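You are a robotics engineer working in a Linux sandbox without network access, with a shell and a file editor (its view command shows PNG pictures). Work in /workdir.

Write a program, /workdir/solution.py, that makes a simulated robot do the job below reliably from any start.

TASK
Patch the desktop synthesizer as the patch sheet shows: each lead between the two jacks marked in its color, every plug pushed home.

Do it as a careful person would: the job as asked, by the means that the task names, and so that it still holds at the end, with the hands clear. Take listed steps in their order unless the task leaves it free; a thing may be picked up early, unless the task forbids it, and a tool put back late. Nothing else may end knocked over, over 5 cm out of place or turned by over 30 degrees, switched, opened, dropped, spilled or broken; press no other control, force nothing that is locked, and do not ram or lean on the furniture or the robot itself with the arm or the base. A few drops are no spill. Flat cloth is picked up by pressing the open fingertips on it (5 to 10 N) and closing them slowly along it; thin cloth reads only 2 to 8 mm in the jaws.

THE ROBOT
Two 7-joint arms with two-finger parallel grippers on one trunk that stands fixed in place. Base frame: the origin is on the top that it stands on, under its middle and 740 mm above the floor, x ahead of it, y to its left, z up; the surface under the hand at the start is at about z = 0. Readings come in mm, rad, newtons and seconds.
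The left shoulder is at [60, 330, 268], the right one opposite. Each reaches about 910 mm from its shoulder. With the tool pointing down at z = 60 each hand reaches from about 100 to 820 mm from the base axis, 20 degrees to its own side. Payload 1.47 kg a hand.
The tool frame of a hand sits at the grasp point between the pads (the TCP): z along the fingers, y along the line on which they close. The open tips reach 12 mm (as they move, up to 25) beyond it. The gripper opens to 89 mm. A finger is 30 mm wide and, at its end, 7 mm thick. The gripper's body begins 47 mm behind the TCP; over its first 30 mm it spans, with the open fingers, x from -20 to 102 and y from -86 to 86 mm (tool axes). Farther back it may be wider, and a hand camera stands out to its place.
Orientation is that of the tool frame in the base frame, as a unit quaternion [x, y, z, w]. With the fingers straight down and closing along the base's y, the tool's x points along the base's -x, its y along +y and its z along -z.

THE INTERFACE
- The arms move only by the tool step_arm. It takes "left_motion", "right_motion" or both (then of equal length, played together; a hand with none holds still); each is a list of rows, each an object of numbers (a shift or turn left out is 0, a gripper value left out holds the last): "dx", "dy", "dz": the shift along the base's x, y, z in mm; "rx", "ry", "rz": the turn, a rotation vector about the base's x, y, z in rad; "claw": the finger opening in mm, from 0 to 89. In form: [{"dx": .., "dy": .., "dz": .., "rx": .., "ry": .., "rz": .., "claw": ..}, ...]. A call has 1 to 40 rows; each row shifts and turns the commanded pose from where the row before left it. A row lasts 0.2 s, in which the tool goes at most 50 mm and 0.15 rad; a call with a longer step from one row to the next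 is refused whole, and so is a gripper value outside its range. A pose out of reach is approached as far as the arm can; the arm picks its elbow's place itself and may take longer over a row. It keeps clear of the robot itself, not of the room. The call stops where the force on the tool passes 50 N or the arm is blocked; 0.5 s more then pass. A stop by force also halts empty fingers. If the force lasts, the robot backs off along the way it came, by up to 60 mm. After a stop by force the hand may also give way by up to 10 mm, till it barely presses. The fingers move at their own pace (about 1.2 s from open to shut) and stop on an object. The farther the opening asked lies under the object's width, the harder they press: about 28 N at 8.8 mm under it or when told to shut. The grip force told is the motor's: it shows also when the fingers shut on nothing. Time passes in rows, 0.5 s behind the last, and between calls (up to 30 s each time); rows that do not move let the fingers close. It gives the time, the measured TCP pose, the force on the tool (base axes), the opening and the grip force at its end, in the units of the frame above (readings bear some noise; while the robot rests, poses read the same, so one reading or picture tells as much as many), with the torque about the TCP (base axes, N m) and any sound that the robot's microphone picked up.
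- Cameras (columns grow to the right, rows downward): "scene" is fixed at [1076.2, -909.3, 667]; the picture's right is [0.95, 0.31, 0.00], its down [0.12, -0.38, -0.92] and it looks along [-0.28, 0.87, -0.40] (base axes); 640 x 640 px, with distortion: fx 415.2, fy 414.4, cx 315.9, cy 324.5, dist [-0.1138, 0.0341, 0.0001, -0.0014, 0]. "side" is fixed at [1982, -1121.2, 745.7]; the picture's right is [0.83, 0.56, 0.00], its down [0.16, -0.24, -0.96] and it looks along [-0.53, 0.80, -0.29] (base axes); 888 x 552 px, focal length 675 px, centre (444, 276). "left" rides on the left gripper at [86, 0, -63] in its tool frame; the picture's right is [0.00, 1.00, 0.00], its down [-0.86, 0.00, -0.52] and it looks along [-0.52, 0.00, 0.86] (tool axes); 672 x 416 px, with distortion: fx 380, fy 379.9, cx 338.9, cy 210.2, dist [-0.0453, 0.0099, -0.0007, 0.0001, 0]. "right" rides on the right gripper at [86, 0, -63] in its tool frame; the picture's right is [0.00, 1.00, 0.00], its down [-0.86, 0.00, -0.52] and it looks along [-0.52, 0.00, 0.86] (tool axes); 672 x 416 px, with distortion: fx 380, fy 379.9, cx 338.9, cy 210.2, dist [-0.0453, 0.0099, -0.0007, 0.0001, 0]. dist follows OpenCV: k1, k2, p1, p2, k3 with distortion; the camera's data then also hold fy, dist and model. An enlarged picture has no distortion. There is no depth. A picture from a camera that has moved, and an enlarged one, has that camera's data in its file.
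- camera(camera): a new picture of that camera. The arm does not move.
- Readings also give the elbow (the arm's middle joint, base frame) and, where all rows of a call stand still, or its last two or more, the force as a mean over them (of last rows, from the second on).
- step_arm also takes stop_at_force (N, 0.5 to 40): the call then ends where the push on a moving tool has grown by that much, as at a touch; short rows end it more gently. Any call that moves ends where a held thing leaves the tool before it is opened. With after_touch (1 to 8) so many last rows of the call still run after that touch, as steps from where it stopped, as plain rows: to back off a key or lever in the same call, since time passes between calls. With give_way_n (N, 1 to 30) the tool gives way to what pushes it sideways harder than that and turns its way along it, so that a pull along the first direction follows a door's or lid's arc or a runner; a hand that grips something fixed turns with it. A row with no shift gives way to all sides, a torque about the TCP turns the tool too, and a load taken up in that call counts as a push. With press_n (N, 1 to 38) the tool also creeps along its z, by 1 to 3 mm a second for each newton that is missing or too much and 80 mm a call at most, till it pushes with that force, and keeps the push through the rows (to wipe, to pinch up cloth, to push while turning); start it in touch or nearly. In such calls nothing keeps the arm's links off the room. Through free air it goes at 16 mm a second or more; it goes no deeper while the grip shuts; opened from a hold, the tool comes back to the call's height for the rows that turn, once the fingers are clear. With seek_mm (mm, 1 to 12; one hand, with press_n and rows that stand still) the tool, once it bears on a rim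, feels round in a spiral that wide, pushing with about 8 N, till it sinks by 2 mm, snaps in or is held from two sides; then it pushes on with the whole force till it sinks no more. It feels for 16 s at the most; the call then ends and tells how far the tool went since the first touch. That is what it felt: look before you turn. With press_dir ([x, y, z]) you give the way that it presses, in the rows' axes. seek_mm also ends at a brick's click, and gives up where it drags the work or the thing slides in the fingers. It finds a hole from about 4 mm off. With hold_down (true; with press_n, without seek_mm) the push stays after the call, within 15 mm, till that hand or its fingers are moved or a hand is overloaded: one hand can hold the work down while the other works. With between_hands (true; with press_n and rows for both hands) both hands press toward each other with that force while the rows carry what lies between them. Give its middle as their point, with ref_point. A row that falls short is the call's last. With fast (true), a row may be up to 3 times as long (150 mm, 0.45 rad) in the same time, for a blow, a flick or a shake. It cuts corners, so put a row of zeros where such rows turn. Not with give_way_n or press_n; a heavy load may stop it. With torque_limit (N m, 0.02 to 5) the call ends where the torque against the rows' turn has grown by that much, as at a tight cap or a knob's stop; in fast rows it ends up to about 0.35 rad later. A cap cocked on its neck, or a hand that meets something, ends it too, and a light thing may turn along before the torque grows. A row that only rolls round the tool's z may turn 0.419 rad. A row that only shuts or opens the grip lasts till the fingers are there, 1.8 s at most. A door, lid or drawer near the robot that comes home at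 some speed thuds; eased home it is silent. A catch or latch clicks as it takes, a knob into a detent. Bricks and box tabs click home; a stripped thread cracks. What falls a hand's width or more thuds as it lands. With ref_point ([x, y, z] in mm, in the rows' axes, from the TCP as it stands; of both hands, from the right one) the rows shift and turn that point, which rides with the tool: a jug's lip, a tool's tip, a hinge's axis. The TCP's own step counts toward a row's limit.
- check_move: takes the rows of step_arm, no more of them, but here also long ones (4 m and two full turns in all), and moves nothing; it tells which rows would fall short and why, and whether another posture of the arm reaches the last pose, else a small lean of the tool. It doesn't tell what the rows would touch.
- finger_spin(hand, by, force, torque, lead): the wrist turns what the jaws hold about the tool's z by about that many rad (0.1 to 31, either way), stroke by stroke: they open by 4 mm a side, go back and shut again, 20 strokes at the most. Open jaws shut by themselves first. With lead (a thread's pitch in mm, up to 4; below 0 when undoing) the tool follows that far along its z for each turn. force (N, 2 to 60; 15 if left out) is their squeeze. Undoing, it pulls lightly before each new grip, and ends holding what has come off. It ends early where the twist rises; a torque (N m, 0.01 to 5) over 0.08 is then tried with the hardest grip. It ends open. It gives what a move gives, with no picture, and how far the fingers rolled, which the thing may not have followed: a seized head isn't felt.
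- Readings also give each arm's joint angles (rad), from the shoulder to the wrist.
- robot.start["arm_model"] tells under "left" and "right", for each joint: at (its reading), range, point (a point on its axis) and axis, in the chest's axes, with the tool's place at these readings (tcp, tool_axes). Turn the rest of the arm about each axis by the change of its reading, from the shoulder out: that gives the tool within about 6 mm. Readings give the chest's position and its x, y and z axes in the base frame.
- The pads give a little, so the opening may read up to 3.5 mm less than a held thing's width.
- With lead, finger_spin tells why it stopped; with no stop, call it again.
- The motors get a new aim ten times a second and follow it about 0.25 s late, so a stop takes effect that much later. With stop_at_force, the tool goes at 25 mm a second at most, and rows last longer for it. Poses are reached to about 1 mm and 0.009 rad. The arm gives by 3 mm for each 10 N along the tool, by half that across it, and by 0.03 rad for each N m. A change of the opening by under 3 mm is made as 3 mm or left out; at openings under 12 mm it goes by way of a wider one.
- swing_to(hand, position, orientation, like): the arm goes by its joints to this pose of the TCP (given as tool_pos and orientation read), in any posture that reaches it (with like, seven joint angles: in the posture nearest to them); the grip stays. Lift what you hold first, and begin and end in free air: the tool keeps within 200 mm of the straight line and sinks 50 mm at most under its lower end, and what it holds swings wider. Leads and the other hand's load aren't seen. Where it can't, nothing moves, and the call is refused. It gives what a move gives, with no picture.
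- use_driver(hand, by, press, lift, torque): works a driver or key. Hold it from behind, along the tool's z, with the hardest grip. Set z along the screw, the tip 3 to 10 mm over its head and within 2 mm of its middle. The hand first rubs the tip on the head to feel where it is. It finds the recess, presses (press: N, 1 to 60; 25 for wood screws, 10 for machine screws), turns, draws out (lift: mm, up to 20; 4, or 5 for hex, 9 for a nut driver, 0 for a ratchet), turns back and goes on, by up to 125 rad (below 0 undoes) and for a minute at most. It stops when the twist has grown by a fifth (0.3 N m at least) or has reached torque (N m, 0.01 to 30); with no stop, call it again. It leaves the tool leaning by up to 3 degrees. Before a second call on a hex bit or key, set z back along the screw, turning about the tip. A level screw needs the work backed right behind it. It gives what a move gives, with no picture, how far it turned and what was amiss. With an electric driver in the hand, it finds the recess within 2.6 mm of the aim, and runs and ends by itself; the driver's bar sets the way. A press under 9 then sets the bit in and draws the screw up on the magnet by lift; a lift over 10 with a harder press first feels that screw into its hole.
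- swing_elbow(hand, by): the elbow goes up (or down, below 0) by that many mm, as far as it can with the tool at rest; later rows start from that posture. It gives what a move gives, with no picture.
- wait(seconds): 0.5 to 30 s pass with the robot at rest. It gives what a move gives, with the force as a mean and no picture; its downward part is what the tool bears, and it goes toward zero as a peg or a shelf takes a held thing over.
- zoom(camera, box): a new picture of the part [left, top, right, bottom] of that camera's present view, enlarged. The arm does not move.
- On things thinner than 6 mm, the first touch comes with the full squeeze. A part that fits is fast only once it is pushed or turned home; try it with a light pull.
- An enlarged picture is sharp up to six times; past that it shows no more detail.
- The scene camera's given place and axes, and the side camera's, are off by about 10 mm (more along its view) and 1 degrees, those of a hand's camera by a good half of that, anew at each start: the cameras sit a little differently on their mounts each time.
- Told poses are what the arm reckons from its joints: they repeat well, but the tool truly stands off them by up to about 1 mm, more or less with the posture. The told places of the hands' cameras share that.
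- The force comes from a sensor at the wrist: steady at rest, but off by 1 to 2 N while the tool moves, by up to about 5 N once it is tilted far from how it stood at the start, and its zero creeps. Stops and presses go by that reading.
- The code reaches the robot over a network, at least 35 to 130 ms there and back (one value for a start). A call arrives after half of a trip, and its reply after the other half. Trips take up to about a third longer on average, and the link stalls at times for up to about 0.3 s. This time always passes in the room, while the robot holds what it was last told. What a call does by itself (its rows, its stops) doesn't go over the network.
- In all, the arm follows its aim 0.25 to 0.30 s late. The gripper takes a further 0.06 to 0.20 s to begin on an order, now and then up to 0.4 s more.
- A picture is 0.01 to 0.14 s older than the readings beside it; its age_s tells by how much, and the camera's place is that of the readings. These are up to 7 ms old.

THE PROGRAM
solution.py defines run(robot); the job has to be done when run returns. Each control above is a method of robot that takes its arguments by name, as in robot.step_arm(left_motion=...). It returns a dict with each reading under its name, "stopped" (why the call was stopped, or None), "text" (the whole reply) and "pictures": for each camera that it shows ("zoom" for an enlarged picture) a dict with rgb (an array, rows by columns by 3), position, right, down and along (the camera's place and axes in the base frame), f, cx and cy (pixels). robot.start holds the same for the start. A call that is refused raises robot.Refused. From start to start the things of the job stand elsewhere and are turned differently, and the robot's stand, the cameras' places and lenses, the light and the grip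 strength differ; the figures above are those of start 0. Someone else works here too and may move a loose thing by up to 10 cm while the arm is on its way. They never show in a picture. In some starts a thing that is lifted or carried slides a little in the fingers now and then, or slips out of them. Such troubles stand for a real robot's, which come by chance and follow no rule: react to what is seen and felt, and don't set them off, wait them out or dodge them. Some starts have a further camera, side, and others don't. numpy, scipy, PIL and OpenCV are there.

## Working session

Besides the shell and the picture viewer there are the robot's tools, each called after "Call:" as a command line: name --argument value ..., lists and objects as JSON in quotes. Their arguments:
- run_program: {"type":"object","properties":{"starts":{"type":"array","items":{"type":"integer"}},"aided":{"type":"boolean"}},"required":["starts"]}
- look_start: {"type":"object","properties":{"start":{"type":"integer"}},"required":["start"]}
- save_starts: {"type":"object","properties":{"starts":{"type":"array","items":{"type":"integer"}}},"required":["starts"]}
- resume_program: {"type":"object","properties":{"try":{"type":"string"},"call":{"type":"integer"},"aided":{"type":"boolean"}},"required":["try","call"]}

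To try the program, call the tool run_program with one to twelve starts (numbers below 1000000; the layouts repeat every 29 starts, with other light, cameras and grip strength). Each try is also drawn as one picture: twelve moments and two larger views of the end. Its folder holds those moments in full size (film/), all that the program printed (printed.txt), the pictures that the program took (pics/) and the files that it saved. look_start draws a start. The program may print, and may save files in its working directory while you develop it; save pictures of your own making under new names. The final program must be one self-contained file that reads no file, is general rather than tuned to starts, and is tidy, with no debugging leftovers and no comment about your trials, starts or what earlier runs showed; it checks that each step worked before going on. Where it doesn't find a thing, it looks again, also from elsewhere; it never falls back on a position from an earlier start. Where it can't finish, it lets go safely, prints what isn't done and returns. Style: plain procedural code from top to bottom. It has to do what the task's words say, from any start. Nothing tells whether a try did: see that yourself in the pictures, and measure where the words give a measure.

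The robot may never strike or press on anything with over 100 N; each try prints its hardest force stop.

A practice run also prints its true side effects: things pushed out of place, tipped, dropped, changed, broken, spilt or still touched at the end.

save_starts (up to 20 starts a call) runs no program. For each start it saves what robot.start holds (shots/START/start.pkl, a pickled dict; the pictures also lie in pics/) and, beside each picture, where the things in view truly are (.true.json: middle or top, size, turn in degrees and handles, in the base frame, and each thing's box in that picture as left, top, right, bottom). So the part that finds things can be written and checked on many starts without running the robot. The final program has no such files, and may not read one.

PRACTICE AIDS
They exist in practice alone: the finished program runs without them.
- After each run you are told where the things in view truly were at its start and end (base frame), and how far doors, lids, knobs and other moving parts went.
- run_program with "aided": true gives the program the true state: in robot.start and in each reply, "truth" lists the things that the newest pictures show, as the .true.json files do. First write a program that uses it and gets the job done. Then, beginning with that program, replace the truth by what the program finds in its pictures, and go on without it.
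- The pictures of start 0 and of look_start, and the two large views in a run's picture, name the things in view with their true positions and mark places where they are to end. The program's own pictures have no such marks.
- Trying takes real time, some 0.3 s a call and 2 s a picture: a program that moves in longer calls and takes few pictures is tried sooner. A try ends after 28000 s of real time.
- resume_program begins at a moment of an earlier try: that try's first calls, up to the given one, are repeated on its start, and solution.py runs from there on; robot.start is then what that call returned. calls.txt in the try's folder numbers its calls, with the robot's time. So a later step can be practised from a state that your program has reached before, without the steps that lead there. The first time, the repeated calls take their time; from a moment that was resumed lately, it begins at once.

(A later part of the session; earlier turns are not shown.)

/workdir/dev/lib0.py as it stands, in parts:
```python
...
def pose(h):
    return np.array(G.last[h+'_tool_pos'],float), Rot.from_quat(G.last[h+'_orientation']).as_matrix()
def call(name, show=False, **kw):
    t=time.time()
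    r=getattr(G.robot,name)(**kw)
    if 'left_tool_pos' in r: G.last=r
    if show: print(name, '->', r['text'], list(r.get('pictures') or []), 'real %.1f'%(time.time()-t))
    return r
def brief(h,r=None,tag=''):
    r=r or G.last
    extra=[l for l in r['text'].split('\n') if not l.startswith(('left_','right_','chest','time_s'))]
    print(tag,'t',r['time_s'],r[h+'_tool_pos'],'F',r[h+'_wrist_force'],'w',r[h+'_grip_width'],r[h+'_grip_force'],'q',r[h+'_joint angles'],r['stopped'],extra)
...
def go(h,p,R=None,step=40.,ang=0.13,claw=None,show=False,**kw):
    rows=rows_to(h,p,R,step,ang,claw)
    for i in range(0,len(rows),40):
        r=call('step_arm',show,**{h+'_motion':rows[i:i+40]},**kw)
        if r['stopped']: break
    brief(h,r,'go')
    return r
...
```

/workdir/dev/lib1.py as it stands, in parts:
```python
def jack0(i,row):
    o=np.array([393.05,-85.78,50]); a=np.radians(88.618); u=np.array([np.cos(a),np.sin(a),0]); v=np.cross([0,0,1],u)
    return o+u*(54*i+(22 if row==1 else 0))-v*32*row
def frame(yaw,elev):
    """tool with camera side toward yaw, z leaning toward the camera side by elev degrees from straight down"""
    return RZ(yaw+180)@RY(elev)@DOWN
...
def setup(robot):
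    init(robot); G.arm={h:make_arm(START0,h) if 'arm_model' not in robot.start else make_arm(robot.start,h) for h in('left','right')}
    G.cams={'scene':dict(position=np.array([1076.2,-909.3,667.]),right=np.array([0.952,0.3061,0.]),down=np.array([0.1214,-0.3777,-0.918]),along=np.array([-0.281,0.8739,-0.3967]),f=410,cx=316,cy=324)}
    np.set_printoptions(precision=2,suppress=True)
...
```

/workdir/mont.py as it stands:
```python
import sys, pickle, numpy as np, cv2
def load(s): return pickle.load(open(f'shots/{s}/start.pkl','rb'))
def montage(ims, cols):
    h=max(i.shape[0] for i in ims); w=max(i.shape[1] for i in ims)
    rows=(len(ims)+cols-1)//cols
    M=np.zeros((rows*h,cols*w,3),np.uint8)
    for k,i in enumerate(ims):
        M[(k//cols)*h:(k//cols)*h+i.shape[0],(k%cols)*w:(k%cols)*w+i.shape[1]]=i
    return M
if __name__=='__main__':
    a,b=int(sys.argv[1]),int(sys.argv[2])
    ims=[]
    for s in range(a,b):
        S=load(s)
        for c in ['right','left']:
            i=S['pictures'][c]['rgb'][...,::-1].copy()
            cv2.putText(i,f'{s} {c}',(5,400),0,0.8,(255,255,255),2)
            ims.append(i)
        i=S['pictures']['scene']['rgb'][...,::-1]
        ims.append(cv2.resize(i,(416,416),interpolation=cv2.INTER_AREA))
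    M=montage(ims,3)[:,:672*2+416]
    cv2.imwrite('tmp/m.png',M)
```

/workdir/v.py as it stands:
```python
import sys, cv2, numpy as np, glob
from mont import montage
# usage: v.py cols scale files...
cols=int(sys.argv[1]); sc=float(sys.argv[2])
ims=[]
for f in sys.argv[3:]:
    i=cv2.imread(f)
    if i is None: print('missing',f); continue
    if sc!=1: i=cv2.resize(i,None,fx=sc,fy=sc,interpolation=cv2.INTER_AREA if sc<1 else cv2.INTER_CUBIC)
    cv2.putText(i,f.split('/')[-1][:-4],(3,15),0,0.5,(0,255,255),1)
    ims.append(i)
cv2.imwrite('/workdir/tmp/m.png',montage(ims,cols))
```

Call:
run_program --starts '[0]' --aided true

```text
start 0: the program ran to its end; ended at 42 s after 54 calls; force stops 0; side effects: none; picture: runs/011_start0/film.png
truly, at the start (base frame, mm): red mini lead middle [489.0, -176.0, 11.0]; red mini plug middle [643.0, -178.0, 14.0], turned -93.0 degrees; red mini plug middle [336.0, -174.0, 14.0], turned 87.0 degrees; orange mini lead middle [488.0, -240.0, 11.0]; orange mini plug middle [642.0, -242.0, 14.0], turned -93.0 degrees; orange mini plug middle [335.0, -238.0, 14.0], turned 87.0 degrees; yellow mini lead middle [481.0, 430.0, 11.0]; yellow mini plug middle [635.0, 426.0, 14.0], turned -94.0 degrees; yellow mini plug middle [328.0, 434.0, 14.0], turned 86.0 degrees; green mini lead middle [489.0, -208.0, 11.0]; green mini plug middle [642.0, -210.0, 14.0], turned -93.0 degrees; green mini plug middle [335.0, -206.0, 14.0], turned 87.0 degrees; blue mini lead middle [483.0, 494.0, 11.0]; blue mini plug middle [636.0, 490.0, 14.0], turned -94.0 degrees; purple mini lead middle [490.0, -144.0, 11.0]; purple mini plug middle [643.0, -146.0, 14.0], turned -93.0 degrees
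truly, at the end (base frame, mm): red mini lead middle [489.0, -176.0, 11.0]; red mini plug middle [643.0, -178.0, 14.0], turned -93.0 degrees; red mini plug middle [336.0, -174.0, 14.0], turned 87.0 degrees; orange mini lead middle [443.0, -110.0, 71.0]; orange mini plug middle [458.0, -34.0, 57.0], turned 178.0 degrees; orange mini plug middle [518.0, -213.0, 17.0], turned 59.0 degrees; yellow mini lead middle [481.0, 430.0, 11.0]; yellow mini plug middle [635.0, 426.0, 14.0], turned -94.0 degrees; yellow mini plug middle [328.0, 434.0, 14.0], turned 86.0 degrees; green mini lead middle [489.0, -208.0, 11.0]; green mini plug middle [642.0, -210.0, 14.0], turned -91.0 degrees; green mini plug middle [335.0, -206.0, 14.0], turned 88.0 degrees; blue mini lead middle [483.0, 494.0, 11.0]; blue mini plug middle [636.0, 490.0, 14.0], turned -94.0 degrees; blue mini plug middle [329.0, 498.0, 14.0], turned 86.0 degrees; purple mini lead middle [490.0, -144.0, 11.0]
["right joints allow a turn about the tool's z of: [2.967, -4.189]"]
          plug [458.0, -34.0, 62.0] tilt 1 yaw 179.0 in tool [-3.63 -1.22 31.44]
rel t 33.8 [473.7, -35.5, 88.2] F [-3.2, -2.6, 10.1] w 11.2 28.3 q [0.613, 0.562, -0.105, 1.663, 0.272, 1.29, 0.408] None ["right joints allow a turn about the tool's z of: [2.967, -4.189]"]
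          plug [458.0, -34.0, 61.0] tilt 0 yaw 179.0 in tool [-3.55 -1.12 31.22]
rel t 34.7 [474.1, -35.6, 86.0] F [-2.8, -2.7, 10.5] w 11.2 28.1 q [0.611, 0.567, -0.103, 1.662, 0.272, 1.286, 0.408] None ["right joints allow a turn about the tool's z of: [2.967, -4.189]"]
          plug [458.0, -34.0, 59.0] tilt 0 yaw 179.0 in tool [-4.   -1.22 31.2 ]
rel t 35.8 [474.0, -35.2, 83.4] F [-4.0, -3.1, 12.2] w 11.2 28.0 q [0.611, 0.571, -0.103, 1.665, 0.272, 1.281, 0.407] None ["right joints allow a turn about the tool's z of: [2.967, -4.189]", 'heard: snap']
          plug [458.0, -34.0, 57.0] tilt 0 yaw 179.0 in tool [-4.14 -0.82 30.6 ]
step_arm -> time_s: 38.8
left_tool_pos: [449.2, 350.0, 350.2]
left_orientation: [-0.001, 1.0, 0.0, 0.0]
left_wrist_force: [0.0, 0.2, -0.1]
left_mean force: [-0.12, 0.2, -0.07]
left_ft_torque: [-0.04, 0.0, 0.0]
left_grip_width: 88.8
left_grip_force: 0.0
left_joint angles: [0.668, -0.37, -0.583, 1.991, -0.201, 1.466, -3.002]
left_elbow: [27.0, 393.0, 557.2]
right_tool_pos: [474.3, -34.8, 83.3]
right_orientation: [0.978, -0.012, -0.206, 0.0]
right_wrist_force: [-9.1, -7.0, 26.5]
right_mean force: [-8.25, -6.36, 24.07]
right_ft_torque: [-0.17, 0.71, 0.11]
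right_grip_width: 11.2
right_grip_force: 28.1
right_joint angles: [0.611, 0.578, -0.103, 1.653, 0.271, 1.292, 0.414]
right_elbow: [229.9, -217.0, 485.0]
right joints allow a turn about the tool's z of: [2.967, -4.189]
chest position: [-0.1, -0.0, 268.1]
chest axes: [[1.0, 0.0, 0.0004], [0.0, 1.0, 0.0], [-0.0004, 0.0, 1.0]] [] real 6.4
          plug [458.0, -34.0, 57.0] tilt 1 yaw 178.0 in tool [-4.32 -0.55 30.64]
grip t 40.7 [474.3, -34.9, 83.3] F [1.0, -0.3, 0.8] w 22.1 0.0 q [0.609, 0.578, -0.101, 1.653, 0.271, 1.292, 0.414] None ["right joints allow a turn about the tool's z of: [2.967, -4.189]"]
          plug [458.0, -34.0, 57.0] tilt 1 yaw 178.0 in tool [-4.26 -0.65 30.65]
rel t 42.1 [474.0, -35.3, 131.4] F [1.0, -0.2, 0.5] w 22.1 0.0 q [0.609, 0.499, -0.103, 1.63, 0.255, 1.375, 0.438] None ["right joints allow a turn about the tool's z of: [2.793, -4.363]"]
          plug [458.0, -34.0, 57.0] tilt 1 yaw 178.0 in tool [14.41 -0.98 74.73]
```

```bash
cd /workdir; cat > p.sh <<'EOF'
d=$(ls -d /workdir/runs/*/ | sort | tail -1); echo $d
sed -e 's/\["right joints allow[^"]*"\]//; s/"[a-z]* joints allow[^"]*",\? \?//; s/ q \[[^]]*\]//' $d/printed.txt | cut -c1-${1:-200}
EOF
./p.sh 130 | sed -n 14,45p;  python3 v.py 4 0.5 runs/011_start0/a?.png runs/011_start0/b?.png
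```

```text
go t 17.1 [564.4, -159.6, 145.0] F [0.0, -0.1, 0.3] w 11.2 2.1 None 
go t 18.5 [498.6, -38.7, 94.0] F [0.0, -0.1, 0.3] w 11.2 1.2 None 
     plug [497.0, -37.0, 67.0] tilt 60 yaw -180.0 in tool [-1.64 -1.72 27.  ] ends [[472.0, -36.0, 81.0], [422.0, -56.0, 76.0]]
     plug [517.0, -209.0, 18.0] tilt 85 yaw 67.0 in tool [ 22.48 169.66  76.34] ends [[472.0, -36.0, 81.0], [422.0, -56.0, 76.0]]
go t 20.4 [498.9, -38.4, 58.4] F [0.1, 0.0, 0.2] w 11.2 1.3 None 
     plug [495.0, -37.0, 28.0] tilt 23 yaw 178.0 in tool [-3.87 -1.31 30.41] ends [[484.0, -37.0, 54.0], [432.0, -61.0, 73.0]]
     plug [517.0, -209.0, 18.0] tilt 85 yaw 67.0 in tool [ 22.27 170.12  40.36] ends [[484.0, -37.0, 54.0], [432.0, -61.0, 73.0]]
go t 21.7 [512.6, -38.8, 64.6] F [0.0, 0.0, -0.1] w 11.2 1.5 None 
grip t 23.0 [512.6, -38.8, 64.4] F [-0.2, -0.2, -0.2] w 11.2 27.9 None 
go t 24.1 [512.0, -38.8, 124.4] F [0.0, 0.0, -0.4] w 11.2 28.0 None 
          plug [508.0, -37.0, 94.0] tilt 23 yaw 178.0 in tool [-4.05 -1.69 30.4 ]
go t 25.6 [474.0, -35.8, 117.4] F [0.8, -0.2, 0.4] w 11.2 28.0 None 
go t 27.2 [474.0, -35.4, 101.3] F [0.9, -0.2, 0.5] w 11.2 27.5 None 
          plug [458.0, -34.0, 74.0] tilt 1 yaw 178.0 in tool [-4.04 -0.96 31.4 ]
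jack [458.33 -33.34  50.  ]
rel t 28.4 [474.2, -35.4, 99.3] F [1.0, 0.3, 0.6] w 11.2 27.7 None 
          plug [458.0, -34.0, 72.0] tilt 1 yaw 178.0 in tool [-4.23 -0.95 31.48]
rel t 29.3 [473.9, -35.3, 96.1] F [0.2, -0.4, 0.9] w 11.2 27.7 None 
          plug [458.0, -34.0, 69.0] tilt 1 yaw 178.0 in tool [-4.03 -0.86 31.18]
rel t 30.2 [473.6, -35.5, 94.2] F [-1.1, -0.7, 2.1] w 11.2 27.9 None 
          plug [458.0, -34.0, 67.0] tilt 1 yaw 178.0 in tool [-3.58 -1.13 31.17]
rel t 31.1 [473.6, -35.6, 92.6] F [-1.0, -1.0, 3.3] w 11.2 27.8 None 
          plug [458.0, -34.0, 66.0] tilt 1 yaw 178.0 in tool [-3.82 -1.15 30.62]
rel t 32.0 [473.9, -35.5, 89.8] F [-2.5, -1.7, 4.6] w 11.2 27.7 None 
          plug [458.0, -34.0, 63.0] tilt 0 yaw 179.0 in tool [-3.9  -1.18 30.93]
rel t 32.9 [473.8, -35.6, 89.4] F [-2.3, -1.9, 7.2] w 11.2 27.4 None 
          plug [458.0, -34.0, 62.0] tilt 1 yaw 179.0 in tool [-3.63 -1.22 31.44]
rel t 33.8 [473.7, -35.5, 88.2] F [-3.2, -2.6, 10.1] w 11.2 28.3 None 
          plug [458.0, -34.0, 61.0] tilt 0 yaw 179.0 in tool [-3.55 -1.12 31.22]
rel t 34.7 [474.1, -35.6, 86.0] F [-2.8, -2.7, 10.5] w 11.2 28.1 None 
          plug [458.0, -34.0, 59.0] tilt 0 yaw 179.0 in tool [-4.   -1.22 31.2 ]
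rel t 35.8 [474.0, -35.2, 83.4] F [-4.0, -3.1, 12.2] w 11.2 28.0 None ['heard: snap']
```

View /workdir/tmp/m.png

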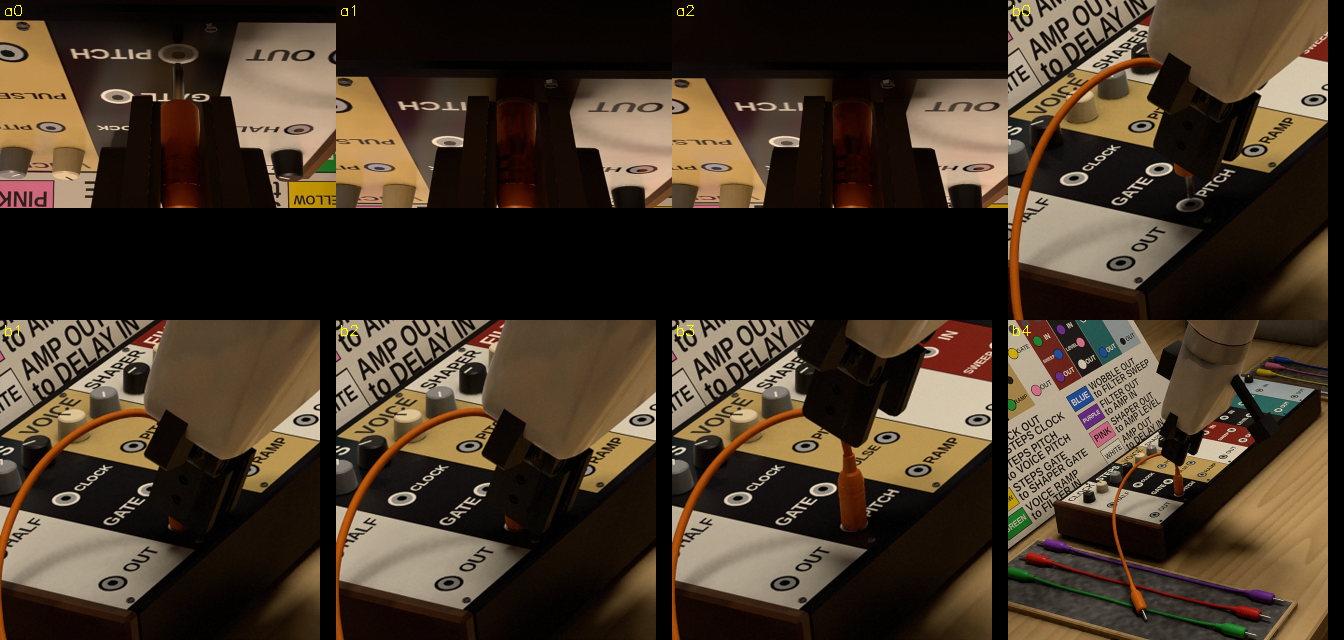

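```bash
cd /workdir; sed -n 18,32p runs/011_start0/calls.txt | cut -c1-150; cat > dev/e9.py <<'EOF'
def tipin(h,name):
    r=call('camera',camera=h); p,R=pose(h)
    T=[t for t in r['truth'] if name in t['name'] and 'plug' in t['name']]
    t=sorted(T,key=lambda t:np.linalg.norm(t['centre']-p))[0]
    print('          plug',t['centre'],'tilt',t['tilt'],'yaw',t['yaw'],'in tool',R.T@(t['centre']-p))
    return R.T@(t['centre']-p),t
def rel(h,d,n=1,**kw):
    r=call('step_arm',**{h+'_motion':[dict(dx=d[0]/n,dy=d[1]/n,dz=d[2]/n)]*n},**kw); brief(h,r,'rel'); return r
def run(robot):
    setup(robot); h='right'; name='orange'
    a=23.5; c=np.array([-4.0,-1.1,31.3])
    tip=c+20.5*np.array([np.sin(np.radians(a)),0,np.cos(np.radians(a))])
    R=frame(-1.4,-a); J=jack0(1,2)
    for d in [(0,0),(1,0),(2,0),(3,0),(-1,0),(-2,0),(-3,0),(0,1),(0,2),(0,3),(0,-1),(0,-2),(0,-3)]:
        print('== off',d)
        go(h,J+[d[0],d[1],4]-R@tip,R,step=5)
        rel(h,[0,0,-10],5,stop_at_force=6); tipin(h,name)
        p,_=pose(h); go(h,[p[0],p[1],(J+[0,0,4]-R@tip)[2]],R,step=5)
    print('== seek')
    go(h,J+[2.5,1.5,2]-R@tip,R,step=5)
    call('step_arm',True,right_motion=[{}]*3,press_n=20,press_dir=[0,0,-1],seek_mm=5); tipin(h,name)
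    print('== pull')
    for k in range(8): rel(h,[0,0,2])
    tipin(h,name)
EOF
cat dev/lib0.py dev/kin.py dev/lib1.py dev/e9.py > solution.py
```

```text
18 24.1 s step_arm
19 24.2 s camera
20 25.6 s step_arm
21 27.2 s step_arm
22 27.3 s camera
23 27.4 s zoom
24 27.5 s zoom
25 28.4 s step_arm
26 28.4 s camera
27 29.3 s step_arm
28 29.4 s camera
29 30.2 s step_arm
30 30.3 s camera
31 31.1 s step_arm
32 31.2 s camera
```

Call:
resume_program --try "011_start0" --call 21 --aided true

```text
start 0: the program ran to its end; ended at 91 s after 64 calls; force stops 0; side effects: skiff lead orange a is still touched; picture: runs/012_start0/film.png
truly, at the start (base frame, mm): red mini lead middle [489.0, -176.0, 11.0]; red mini plug middle [643.0, -178.0, 14.0], turned -93.0 degrees; red mini plug middle [336.0, -174.0, 14.0], turned 87.0 degrees; orange mini lead middle [488.0, -240.0, 11.0]; orange mini plug middle [642.0, -242.0, 14.0], turned -93.0 degrees; orange mini plug middle [335.0, -238.0, 14.0], turned 87.0 degrees; yellow mini lead middle [481.0, 430.0, 11.0]; yellow mini plug middle [635.0, 426.0, 14.0], turned -94.0 degrees; yellow mini plug middle [328.0, 434.0, 14.0], turned 86.0 degrees; green mini lead middle [489.0, -208.0, 11.0]; green mini plug middle [642.0, -210.0, 14.0], turned -93.0 degrees; green mini plug middle [335.0, -206.0, 14.0], turned 87.0 degrees; blue mini lead middle [483.0, 494.0, 11.0]; blue mini plug middle [636.0, 490.0, 14.0], turned -94.0 degrees; purple mini lead middle [490.0, -144.0, 11.0]; purple mini plug middle [643.0, -146.0, 14.0], turned -93.0 degrees
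truly, at the end (base frame, mm): red mini lead middle [489.0, -176.0, 11.0]; red mini plug middle [643.0, -178.0, 14.0], turned -93.0 degrees; red mini plug middle [336.0, -174.0, 14.0], turned 87.0 degrees; orange mini lead middle [445.0, -110.0, 80.0]; orange mini plug middle [457.0, -33.0, 78.0], turned 178.0 degrees; orange mini plug middle [518.0, -213.0, 17.0], turned 59.0 degrees; yellow mini lead middle [481.0, 430.0, 11.0]; yellow mini plug middle [635.0, 426.0, 14.0], turned -94.0 degrees; yellow mini plug middle [328.0, 434.0, 14.0], turned 86.0 degrees; green mini lead middle [489.0, -208.0, 11.0]; green mini plug middle [642.0, -210.0, 14.0], turned -91.0 degrees; green mini plug middle [335.0, -206.0, 14.0], turned 88.0 degrees; blue mini lead middle [483.0, 494.0, 11.0]; blue mini plug middle [636.0, 490.0, 14.0], turned -94.0 degrees; purple mini lead middle [490.0, -144.0, 11.0]; purple mini plug middle [643.0, -146.0, 14.0], turned -93.0 degrees
t angles: [0.667, -0.37, -0.583, 1.991, -0.201, 1.466, -3.002]
left_elbow: [27.0, 393.0, 557.2]
right_tool_pos: [473.1, -34.5, 85.6]
right_orientation: [0.973, -0.012, -0.23, 0.004]
right_wrist_force: [3.4, 0.0, -1.9]
right_mean force: [1.06, -1.05, 8.51]
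right_ft_torque: [0.08, 0.06, 0.0]
right_grip_width: 11.2
right_grip_force: 27.9
right_joint angles: [0.574, 0.609, -0.066, 1.595, 0.262, 1.36, 0.426]
right_elbow: [239.1, -217.9, 477.9]
right joints allow a turn about the tool's z of: [2.793, -4.189]
the right tool went since the first touch: [-4.8, -1.0, -11.3]
chest position: [-0.0, -0.0, 268.1]
chest axes: [[1.0, 0.0, 0.0], [0.0, 1.0, 0.0], [0.0, 0.0, 1.0]]
stopped in row 3 (right hand): it sank and bears again, or is held from two sides; the commanded pose is now the measured one [] real 34.7
          plug [457.0, -33.0, 61.0] tilt 3 yaw 178.0 in tool [-3.42 -1.48 29.2 ]
== pull
rel t 84.9 [473.1, -34.5, 85.7] F [4.7, 0.8, -6.0] w 11.2 28.3 q [0.574, 0.609, -0.066, 1.597, 0.262, 1.358, 0.426] None ["right joints allow a turn about the tool's z of: [2.793, -4.189]"]
rel t 85.7 [473.0, -34.5, 85.7] F [5.8, 1.9, -10.1] w 11.2 27.8 q [0.574, 0.607, -0.066, 1.6, 0.262, 1.354, 0.428] None ["right joints allow a turn about the tool's z of: [2.793, -4.189]"]
rel t 86.5 [472.1, -34.8, 89.9] F [1.0, -1.4, -3.5] w 11.2 27.5 q [0.576, 0.6, -0.068, 1.599, 0.258, 1.365, 0.429] None ["right joints allow a turn about the tool's z of: [2.793, -4.189]"]
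rel t 87.3 [473.5, -34.0, 95.5] F [1.0, -0.4, 1.2] w 11.2 27.7 q [0.574, 0.597, -0.066, 1.587, 0.258, 1.379, 0.431] None ["right joints allow a turn about the tool's z of: [2.793, -4.189]"]
rel t 88.1 [473.3, -34.2, 97.2] F [1.2, -0.2, 0.4] w 11.2 28.0 q [0.574, 0.595, -0.066, 1.585, 0.258, 1.384, 0.433] None ["right joints allow a turn about the tool's z of: [2.793, -4.189]"]
rel t 88.9 [473.0, -34.4, 99.2] F [1.2, -0.5, 0.6] w 11.2 28.0 q [0.574, 0.59, -0.066, 1.585, 0.258, 1.388, 0.435] None ["right joints allow a turn about the tool's z of: [2.793, -4.189]"]
rel t 89.8 [472.9, -34.3, 101.9] F [0.8, -0.2, 0.5] w 11.2 28.3 q [0.574, 0.586, -0.066, 1.585, 0.257, 1.393, 0.435] None ["right joints allow a turn about the tool's z of: [2.793, -4.189]"]
rel t 90.6 [473.2, -34.2, 103.7] F [1.0, -0.2, -0.1] w 11.2 28.0 q [0.574, 0.585, -0.066, 1.581, 0.257, 1.396, 0.436] None ["right joints allow a turn about the tool's z of: [2.793, -4.189]"]
          plug [457.0, -33.0, 78.0] tilt 3 yaw 178.0 in tool [-3.07 -1.25 30.22]
```

```bash
cd /workdir; ./p.sh 150 | grep -v '^go\|^left\|^chest\|^right_[oefj]'
```

```text
/workdir/runs/012_start0/
== off (0, 0)
rel t 29.7 [474.2, -34.5, 96.1] F [0.3, -0.8, 1.1] w 11.2 28.0 stopped in row 5 (right hand): the force on the tool changed by as much as was asked; t
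          plug [458.0, -33.0, 69.0] tilt 0 yaw 178.0 in tool [-4.   -1.07 31.34]
== off (1, 0)
rel t 33.5 [475.6, -34.9, 96.9] F [0.4, -0.3, 1.0] w 11.2 28.0 stopped in row 5 (right hand): the force on the tool changed by as much as was asked; t
          plug [460.0, -33.0, 70.0] tilt 0 yaw 179.0 in tool [-3.59 -1.63 30.9 ]
== off (2, 0)
rel t 36.8 [476.9, -34.7, 97.2] F [0.5, -0.5, 1.5] w 11.2 27.5 stopped in row 5 (right hand): the force on the tool changed by as much as was asked; t
          plug [461.0, -33.0, 71.0] tilt 0 yaw 179.0 in tool [-4.14 -1.44 30.38]
== off (3, 0)
rel t 40.2 [477.7, -34.8, 97.4] F [0.7, -0.6, 1.4] w 11.2 27.9 stopped in row 5 (right hand): the force on the tool changed by as much as was asked; t
          plug [462.0, -33.0, 71.0] tilt 0 yaw 178.0 in tool [-3.83 -1.4  30.5 ]
== off (-1, 0)
rel t 43.7 [473.2, -34.5, 96.4] F [1.2, -0.3, 1.0] w 11.2 28.5 stopped in row 5 (right hand): the force on the tool changed by as much as was asked; t
          plug [457.0, -33.0, 69.0] tilt 0 yaw 179.0 in tool [-4.19 -1.11 31.57]
== off (-2, 0)
rel t 47.2 [473.6, -35.3, 93.9] F [3.0, -0.9, 3.2] w 11.2 28.3 None 
          plug [458.0, -34.0, 67.0] tilt 0 yaw 178.0 in tool [-3.65 -0.83 30.9 ]
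== off (-3, 0)
rel t 50.8 [473.3, -35.0, 92.9] F [1.8, -1.7, 4.1] w 11.2 28.2 None 
          plug [458.0, -34.0, 66.0] tilt 1 yaw 179.0 in tool [-3.56 -0.71 30.75]
== off (0, 1)
rel t 54.4 [474.6, -35.0, 96.2] F [0.7, -0.9, 0.9] w 11.2 28.1 stopped in row 5 (right hand): the force on the tool changed by as much as was asked; t
          plug [459.0, -33.0, 69.0] tilt 0 yaw 179.0 in tool [-3.41 -1.61 31.19]
== off (0, 2)
rel t 57.9 [474.9, -33.2, 97.3] F [0.7, -1.0, 1.0] w 11.2 27.8 stopped in row 5 (right hand): the force on the tool changed by as much as was asked; t
          plug [459.0, -32.0, 70.0] tilt 0 yaw 179.0 in tool [-3.69 -0.74 31.39]
== off (0, 3)
rel t 61.3 [473.9, -32.2, 97.2] F [1.1, -0.3, 1.0] w 11.2 28.2 stopped in row 5 (right hand): the force on the tool changed by as much as was asked; t
          plug [458.0, -31.0, 71.0] tilt 0 yaw 178.0 in tool [-4.14 -0.74 30.38]
== off (0, -1)
rel t 64.7 [474.9, -34.9, 96.4] F [0.8, -0.2, 0.8] w 11.2 28.1 stopped in row 5 (right hand): the force on the tool changed by as much as was asked; t
          plug [459.0, -34.0, 70.0] tilt 0 yaw 178.0 in tool [-4.11 -0.44 30.55]
== off (0, -2)
rel t 68.3 [474.5, -37.3, 97.1] F [1.1, 0.1, 1.0] w 11.2 27.6 stopped in row 5 (right hand): the force on the tool changed by as much as was asked; th
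          plug [459.0, -36.0, 70.0] tilt 0 yaw 179.0 in tool [-3.47 -1.01 31.04]
== off (0, -3)
rel t 71.6 [474.6, -37.1, 97.1] F [1.0, -0.4, 0.7] w 11.2 27.7 stopped in row 5 (right hand): the force on the tool changed by as much as was asked; t
          plug [459.0, -36.0, 70.0] tilt 1 yaw 178.0 in tool [-3.68 -0.61 31.07]
== seek
step_arm -> time_s: 84.0
right_tool_pos: [473.1, -34.5, 85.6]
right_wrist_force: [3.4, 0.0, -1.9]
right_mean force: [1.06, -1.05, 8.51]
right_grip_width: 11.2
right_grip_force: 27.9
right joints allow a turn about the tool's z of: [2.793, -4.189]
the right tool went since the first touch: [-4.8, -1.0, -11.3]
stopped in row 3 (right hand): it sank and bears again, or is held from two sides; the commanded pose is now the measured one [] real 34.7
          plug [457.0, -33.0, 61.0] tilt 3 yaw 178.0 in tool [-3.42 -1.48 29.2 ]
== pull
rel t 84.9 [473.1, -34.5, 85.7] F [4.7, 0.8, -6.0] w 11.2 28.3 None 
rel t 85.7 [473.0, -34.5, 85.7] F [5.8, 1.9, -10.1] w 11.2 27.8 None 
rel t 86.5 [472.1, -34.8, 89.9] F [1.0, -1.4, -3.5] w 11.2 27.5 None 
rel t 87.3 [473.5, -34.0, 95.5] F [1.0, -0.4, 1.2] w 11.2 27.7 None 
rel t 88.1 [473.3, -34.2, 97.2] F [1.2, -0.2, 0.4] w 11.2 28.0 None 
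rel t 88.9 [473.0, -34.4, 99.2] F [1.2, -0.5, 0.6] w 11.2 28.0 None 
rel t 89.8 [472.9, -34.3, 101.9] F [0.8, -0.2, 0.5] w 11.2 28.3 None 
rel t 90.6 [473.2, -34.2, 103.7] F [1.0, -0.2, -0.1] w 11.2 28.0 None 
          plug [457.0, -33.0, 78.0] tilt 3 yaw 178.0 in tool [-3.07 -1.25 30.22]
```

```bash
cd /workdir; cat v.py; ls shots/1/pics; python3 v.py 5 0.45 $(for s in 0 1 2 3 4 5 6 7 8 9 10 11 12 13 14 15 16 17 18 19 20 21 22 23 24 25 26 27 28; do ls shots/$s/pics/*right.png; done)
```

```text
import sys, cv2, numpy as np, glob
from mont import montage
# usage: v.py cols scale files...
cols=int(sys.argv[1]); sc=float(sys.argv[2])
ims=[]
for f in sys.argv[3:]:
    i=cv2.imread(f)
    if i is None: print('missing',f); continue
    if sc!=1: i=cv2.resize(i,None,fx=sc,fy=sc,interpolation=cv2.INTER_AREA if sc<1 else cv2.INTER_CUBIC)
    cv2.putText(i,f.split('/')[-1][:-4],(3,15),0,0.5,(0,255,255),1)
    ims.append(i)
cv2.imwrite('/workdir/tmp/m.png',montage(ims,cols))
000_left.json
000_left.png
000_left.true.json
000_right.json
000_right.png
000_right.true.json
000_scene.json
000_scene.png
000_scene.true.json
000_side.json
000_side.png
000_side.true.json
```

View /workdir/tmp/m.png

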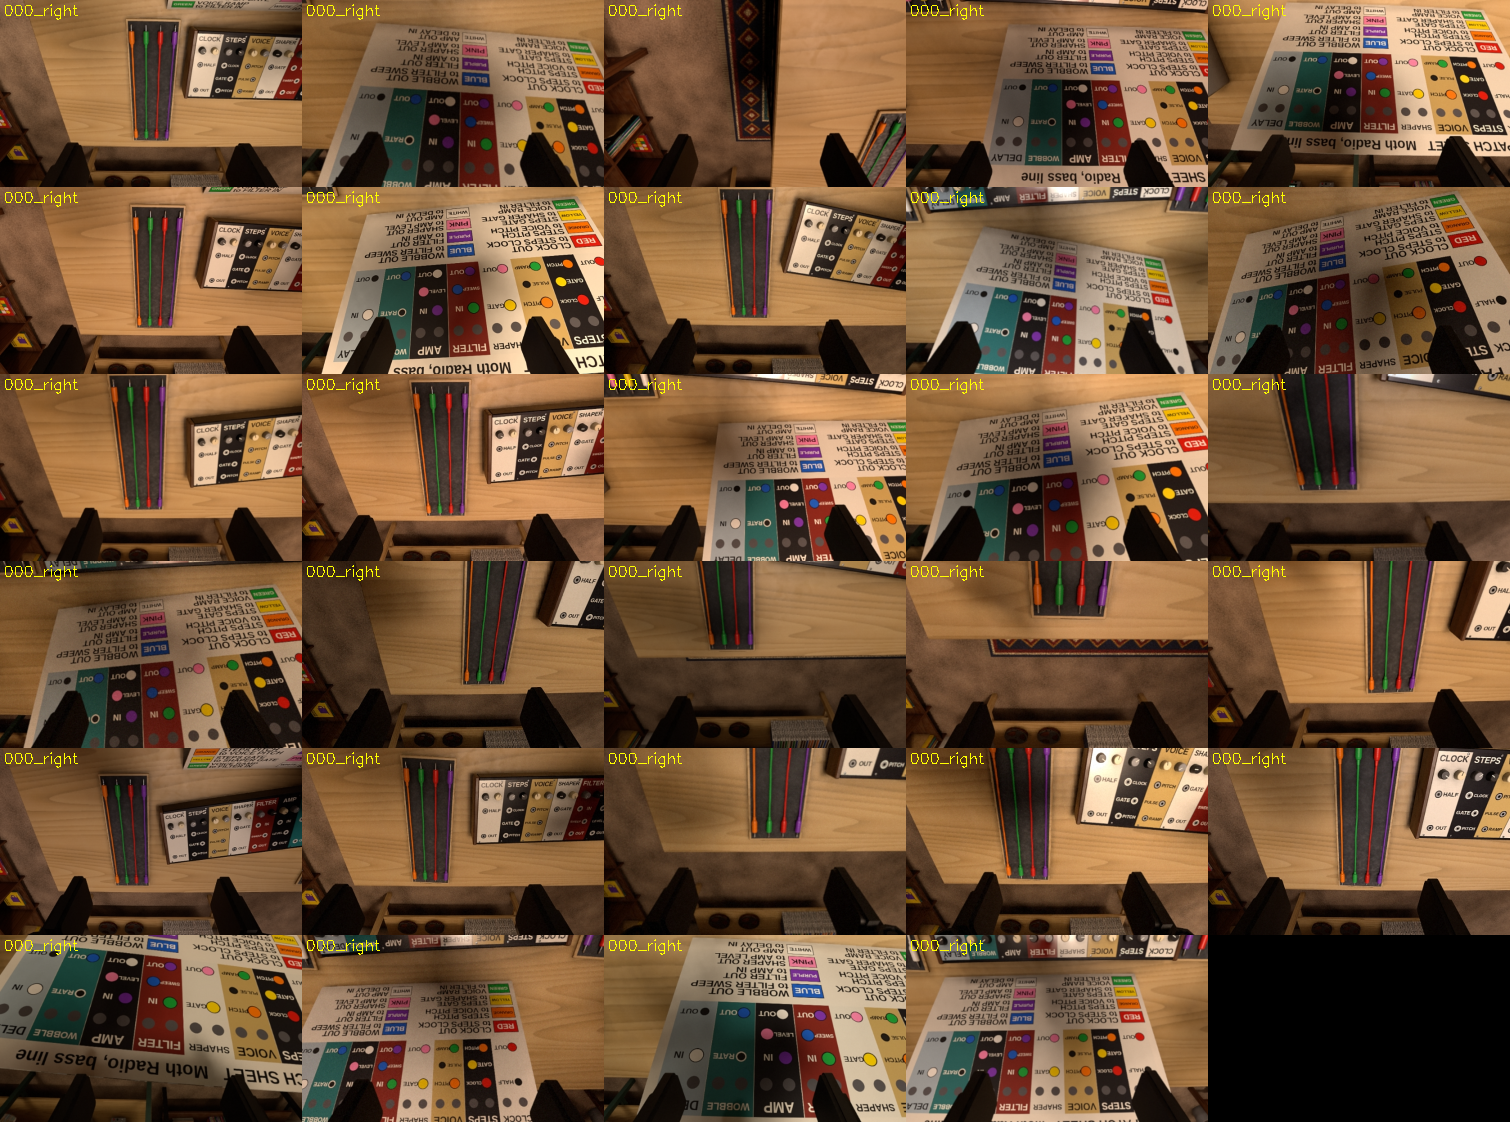

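```bash
cd /workdir; python3 - <<'EOF'
import pickle,json,glob,numpy as np
np.set_printoptions(precision=2,suppress=True,linewidth=200)
for s in range(29):
    S=pickle.load(open(f'shots/{s}/start.pkl','rb'))
    T={}
    for f in glob.glob(f'shots/{s}/pics/*.true.json'):
        d=json.load(open(f)); d=d if isinstance(d,list) else d.get('things',d)
        for t in d:
            if 'mini' not in t['name']: T[t['name']]=(t.get('centre') or t.get('top'),t.get('yaw'))
    print(s,np.array(S['left_tool_pos']).round(),np.array(S['right_tool_pos']).round(),np.array(S['left_joint angles'])[[0,6]],np.array(S['right_joint angles'])[[0,6]],S['chest position'],S['arm_model']['right']['point'][0], {k[:9]:v for k,v in T.items()} if s<4 else list(T)[:0])
EOF
python3 v.py 3 0.75 shots/{1,4,3,12,2,6}/pics/000_scene.png
```

```text
0 [378. 105. 353.] [ 345. -187.  348.] [ 0.86 -2.47] [ 1.07 -2.42] [-0.0, -0.0, 268.1] [60.0, -330.0, 0.0] {}
1 [378. 100. 309.] [ 420. -193.  281.] [ 0.86 -2.46] [ 1.41 -2.42] [0.1, -0.1, 268.0] [60.0, -330.0, 0.0] {}
2 [510. -15. 297.] [ 202. -705.  216.] [ 0.37 -2.41] [-0.97  1.98] [-0.0, -0.1, 268.0] [60.0, -330.0, 0.0] {}
3 [427. 179. 279.] [ 404. -224.  324.] [ 0.68 -2.69] [ 1.35 -2.42] [-0.1, -0.1, 268.0] [60.0, -330.0, 0.0] {}
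4 [367. 459. 363.] [462.   4. 349.] [-0.69  2.63] [ 0.62 -2.44] [-0.1, 0.1, 268.0] [60.0, -330.0, 0.0] []
5 [463.   8. 344.] [ 337. -317.  346.] [ 0.46 -2.44] [ 1.13 -2.48] [-0.1, -0.3, 268.0] [60.0, -330.0, 0.0] []
6 [373. 117. 305.] [ 412. -211.  301.] [ 1.06 -2.42] [ 1.39 -2.41] [0.2, -0.0, 268.0] [60.0, -330.0, 0.0] []
7 [462.  31. 312.] [ 379. -265.  340.] [ 0.47 -2.49] [ 1.09 -2.54] [-0.1, 0.0, 268.0] [60.0, -330.0, 0.0] []
8 [383.  80. 306.] [ 359. -156.  319.] [ 0.82 -2.45] [ 1.07 -2.41] [0.1, 0.1, 267.9] [60.0, -330.0, 0.0] []
9 [378.  98. 343.] [ 431. -168.  293.] [ 0.85 -2.46] [ 1.44 -2.44] [0.1, 0.2, 268.0] [60.0, -330.0, 0.0] []
10 [384.  74. 286.] [ 376. -269.  316.] [ 0.69 -2.47] [ 1.26 -2.43] [-0.1, -0.0, 268.0] [60.0, -330.0, 0.0] []
11 [458.  69. 260.] [ 376. -270.  319.] [ 0.46 -2.56] [ 1.26 -2.43] [0.1, -0.0, 267.9] [60.0, -330.0, 0.0] []
12 [ 68. 730. 321.] [386.  64. 305.] [-1.51  1.6 ] [ 0.77 -2.25] [0.1, 0.2, 268.2] [60.0, -330.0, 0.0] []
13 [366. 138. 365.] [ 429. -174.  273.] [ 1.06 -2.42] [ 1.44 -2.44] [0.0, 0.1, 267.9] [60.0, -330.0, 0.0] []
14 [319. -32. 368.] [ 550. -330.  216.] [ 0.82 -2.2 ] [ 1.84 -2.56] [-0.2, 0.1, 268.0] [60.0, -330.0, 0.0] []
15 [430. 172. 308.] [ 400. -232.  275.] [ 0.69 -2.68] [ 1.33 -2.41] [0.0, 0.2, 267.8] [60.0, -330.0, 0.0] []
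16 [387.  57. 297.] [ 434. -330.  298.] [ 0.67 -2.45] [-1.04  2.76] [0.0, 0.0, 267.9] [60.0, -330.0, 0.0] []
17 [388. -56. 335.] [ 550. -331.  335.] [ 0.71 -2.26] [ 1.86 -2.66] [0.0, 0.0, 268.0] [60.0, -330.0, 0.0] []
18 [462.  32. 296.] [ 665. -330.  216.] [ 0.39 -2.48] [0.51 2.92] [-0.2, -0.0, 268.1] [60.0, -330.0, 0.0] []
19 [455.  83. 262.] [ 446. -381.  263.] [ 0.47 -2.59] [-1.01  2.75] [-0.1, -0.1, 267.8] [60.0, -330.0, 0.0] []
20 [384.  76. 305.] [ 325. -220.  360.] [ 0.69 -2.47] [ 1.07 -2.41] [0.1, -0.0, 268.1] [60.0, -330.0, 0.0] []
21 [446. 125. 291.] [ 363. -147.  359.] [ 0.91 -2.6 ] [ 1.01 -2.44] [-0.1, -0.0, 267.9] [60.0, -330.0, 0.0] []
22 [454.  90. 280.] [ 550. -330.  281.] [ 1.12 -2.56] [ 1.84 -2.61] [-0.0, -0.1, 268.0] [60.0, -330.0, 0.0] []
23 [463.  -7. 280.] [ 434. -330.  280.] [ 0.53 -2.42] [ 0.96 -2.8 ] [-0.2, 0.1, 268.0] [60.0, -330.0, 0.0] []
24 [390.  40. 313.] [ 426. -366.  274.] [ 0.57 -2.44] [-0.97  2.73] [-0.0, -0.0, 268.0] [60.0, -330.0, 0.0] []
25 [328. 485. 368.] [518.   3. 302.] [-0.87  2.47] [ 0.33 -2.44] [-0.1, -0.0, 268.0] [60.0, -330.0, 0.0] []
26 [362. 148. 318.] [ 362. -149.  323.] [ 1.07 -2.41] [ 1.07 -2.41] [0.1, -0.0, 268.1] [60.0, -330.0, 0.0] []
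27 [370. 128. 314.] [ 467. -294.  271.] [ 1.07 -2.41] [ 1.24 -2.72] [0.1, -0.1, 267.9] [60.0, -330.0, 0.0] []
28 [380.  91. 352.] [ 359. -157.  325.] [ 0.84 -2.46] [ 1.06 -2.42] [-0.1, 0.1, 268.2] [60.0, -330.0, 0.0] []
```

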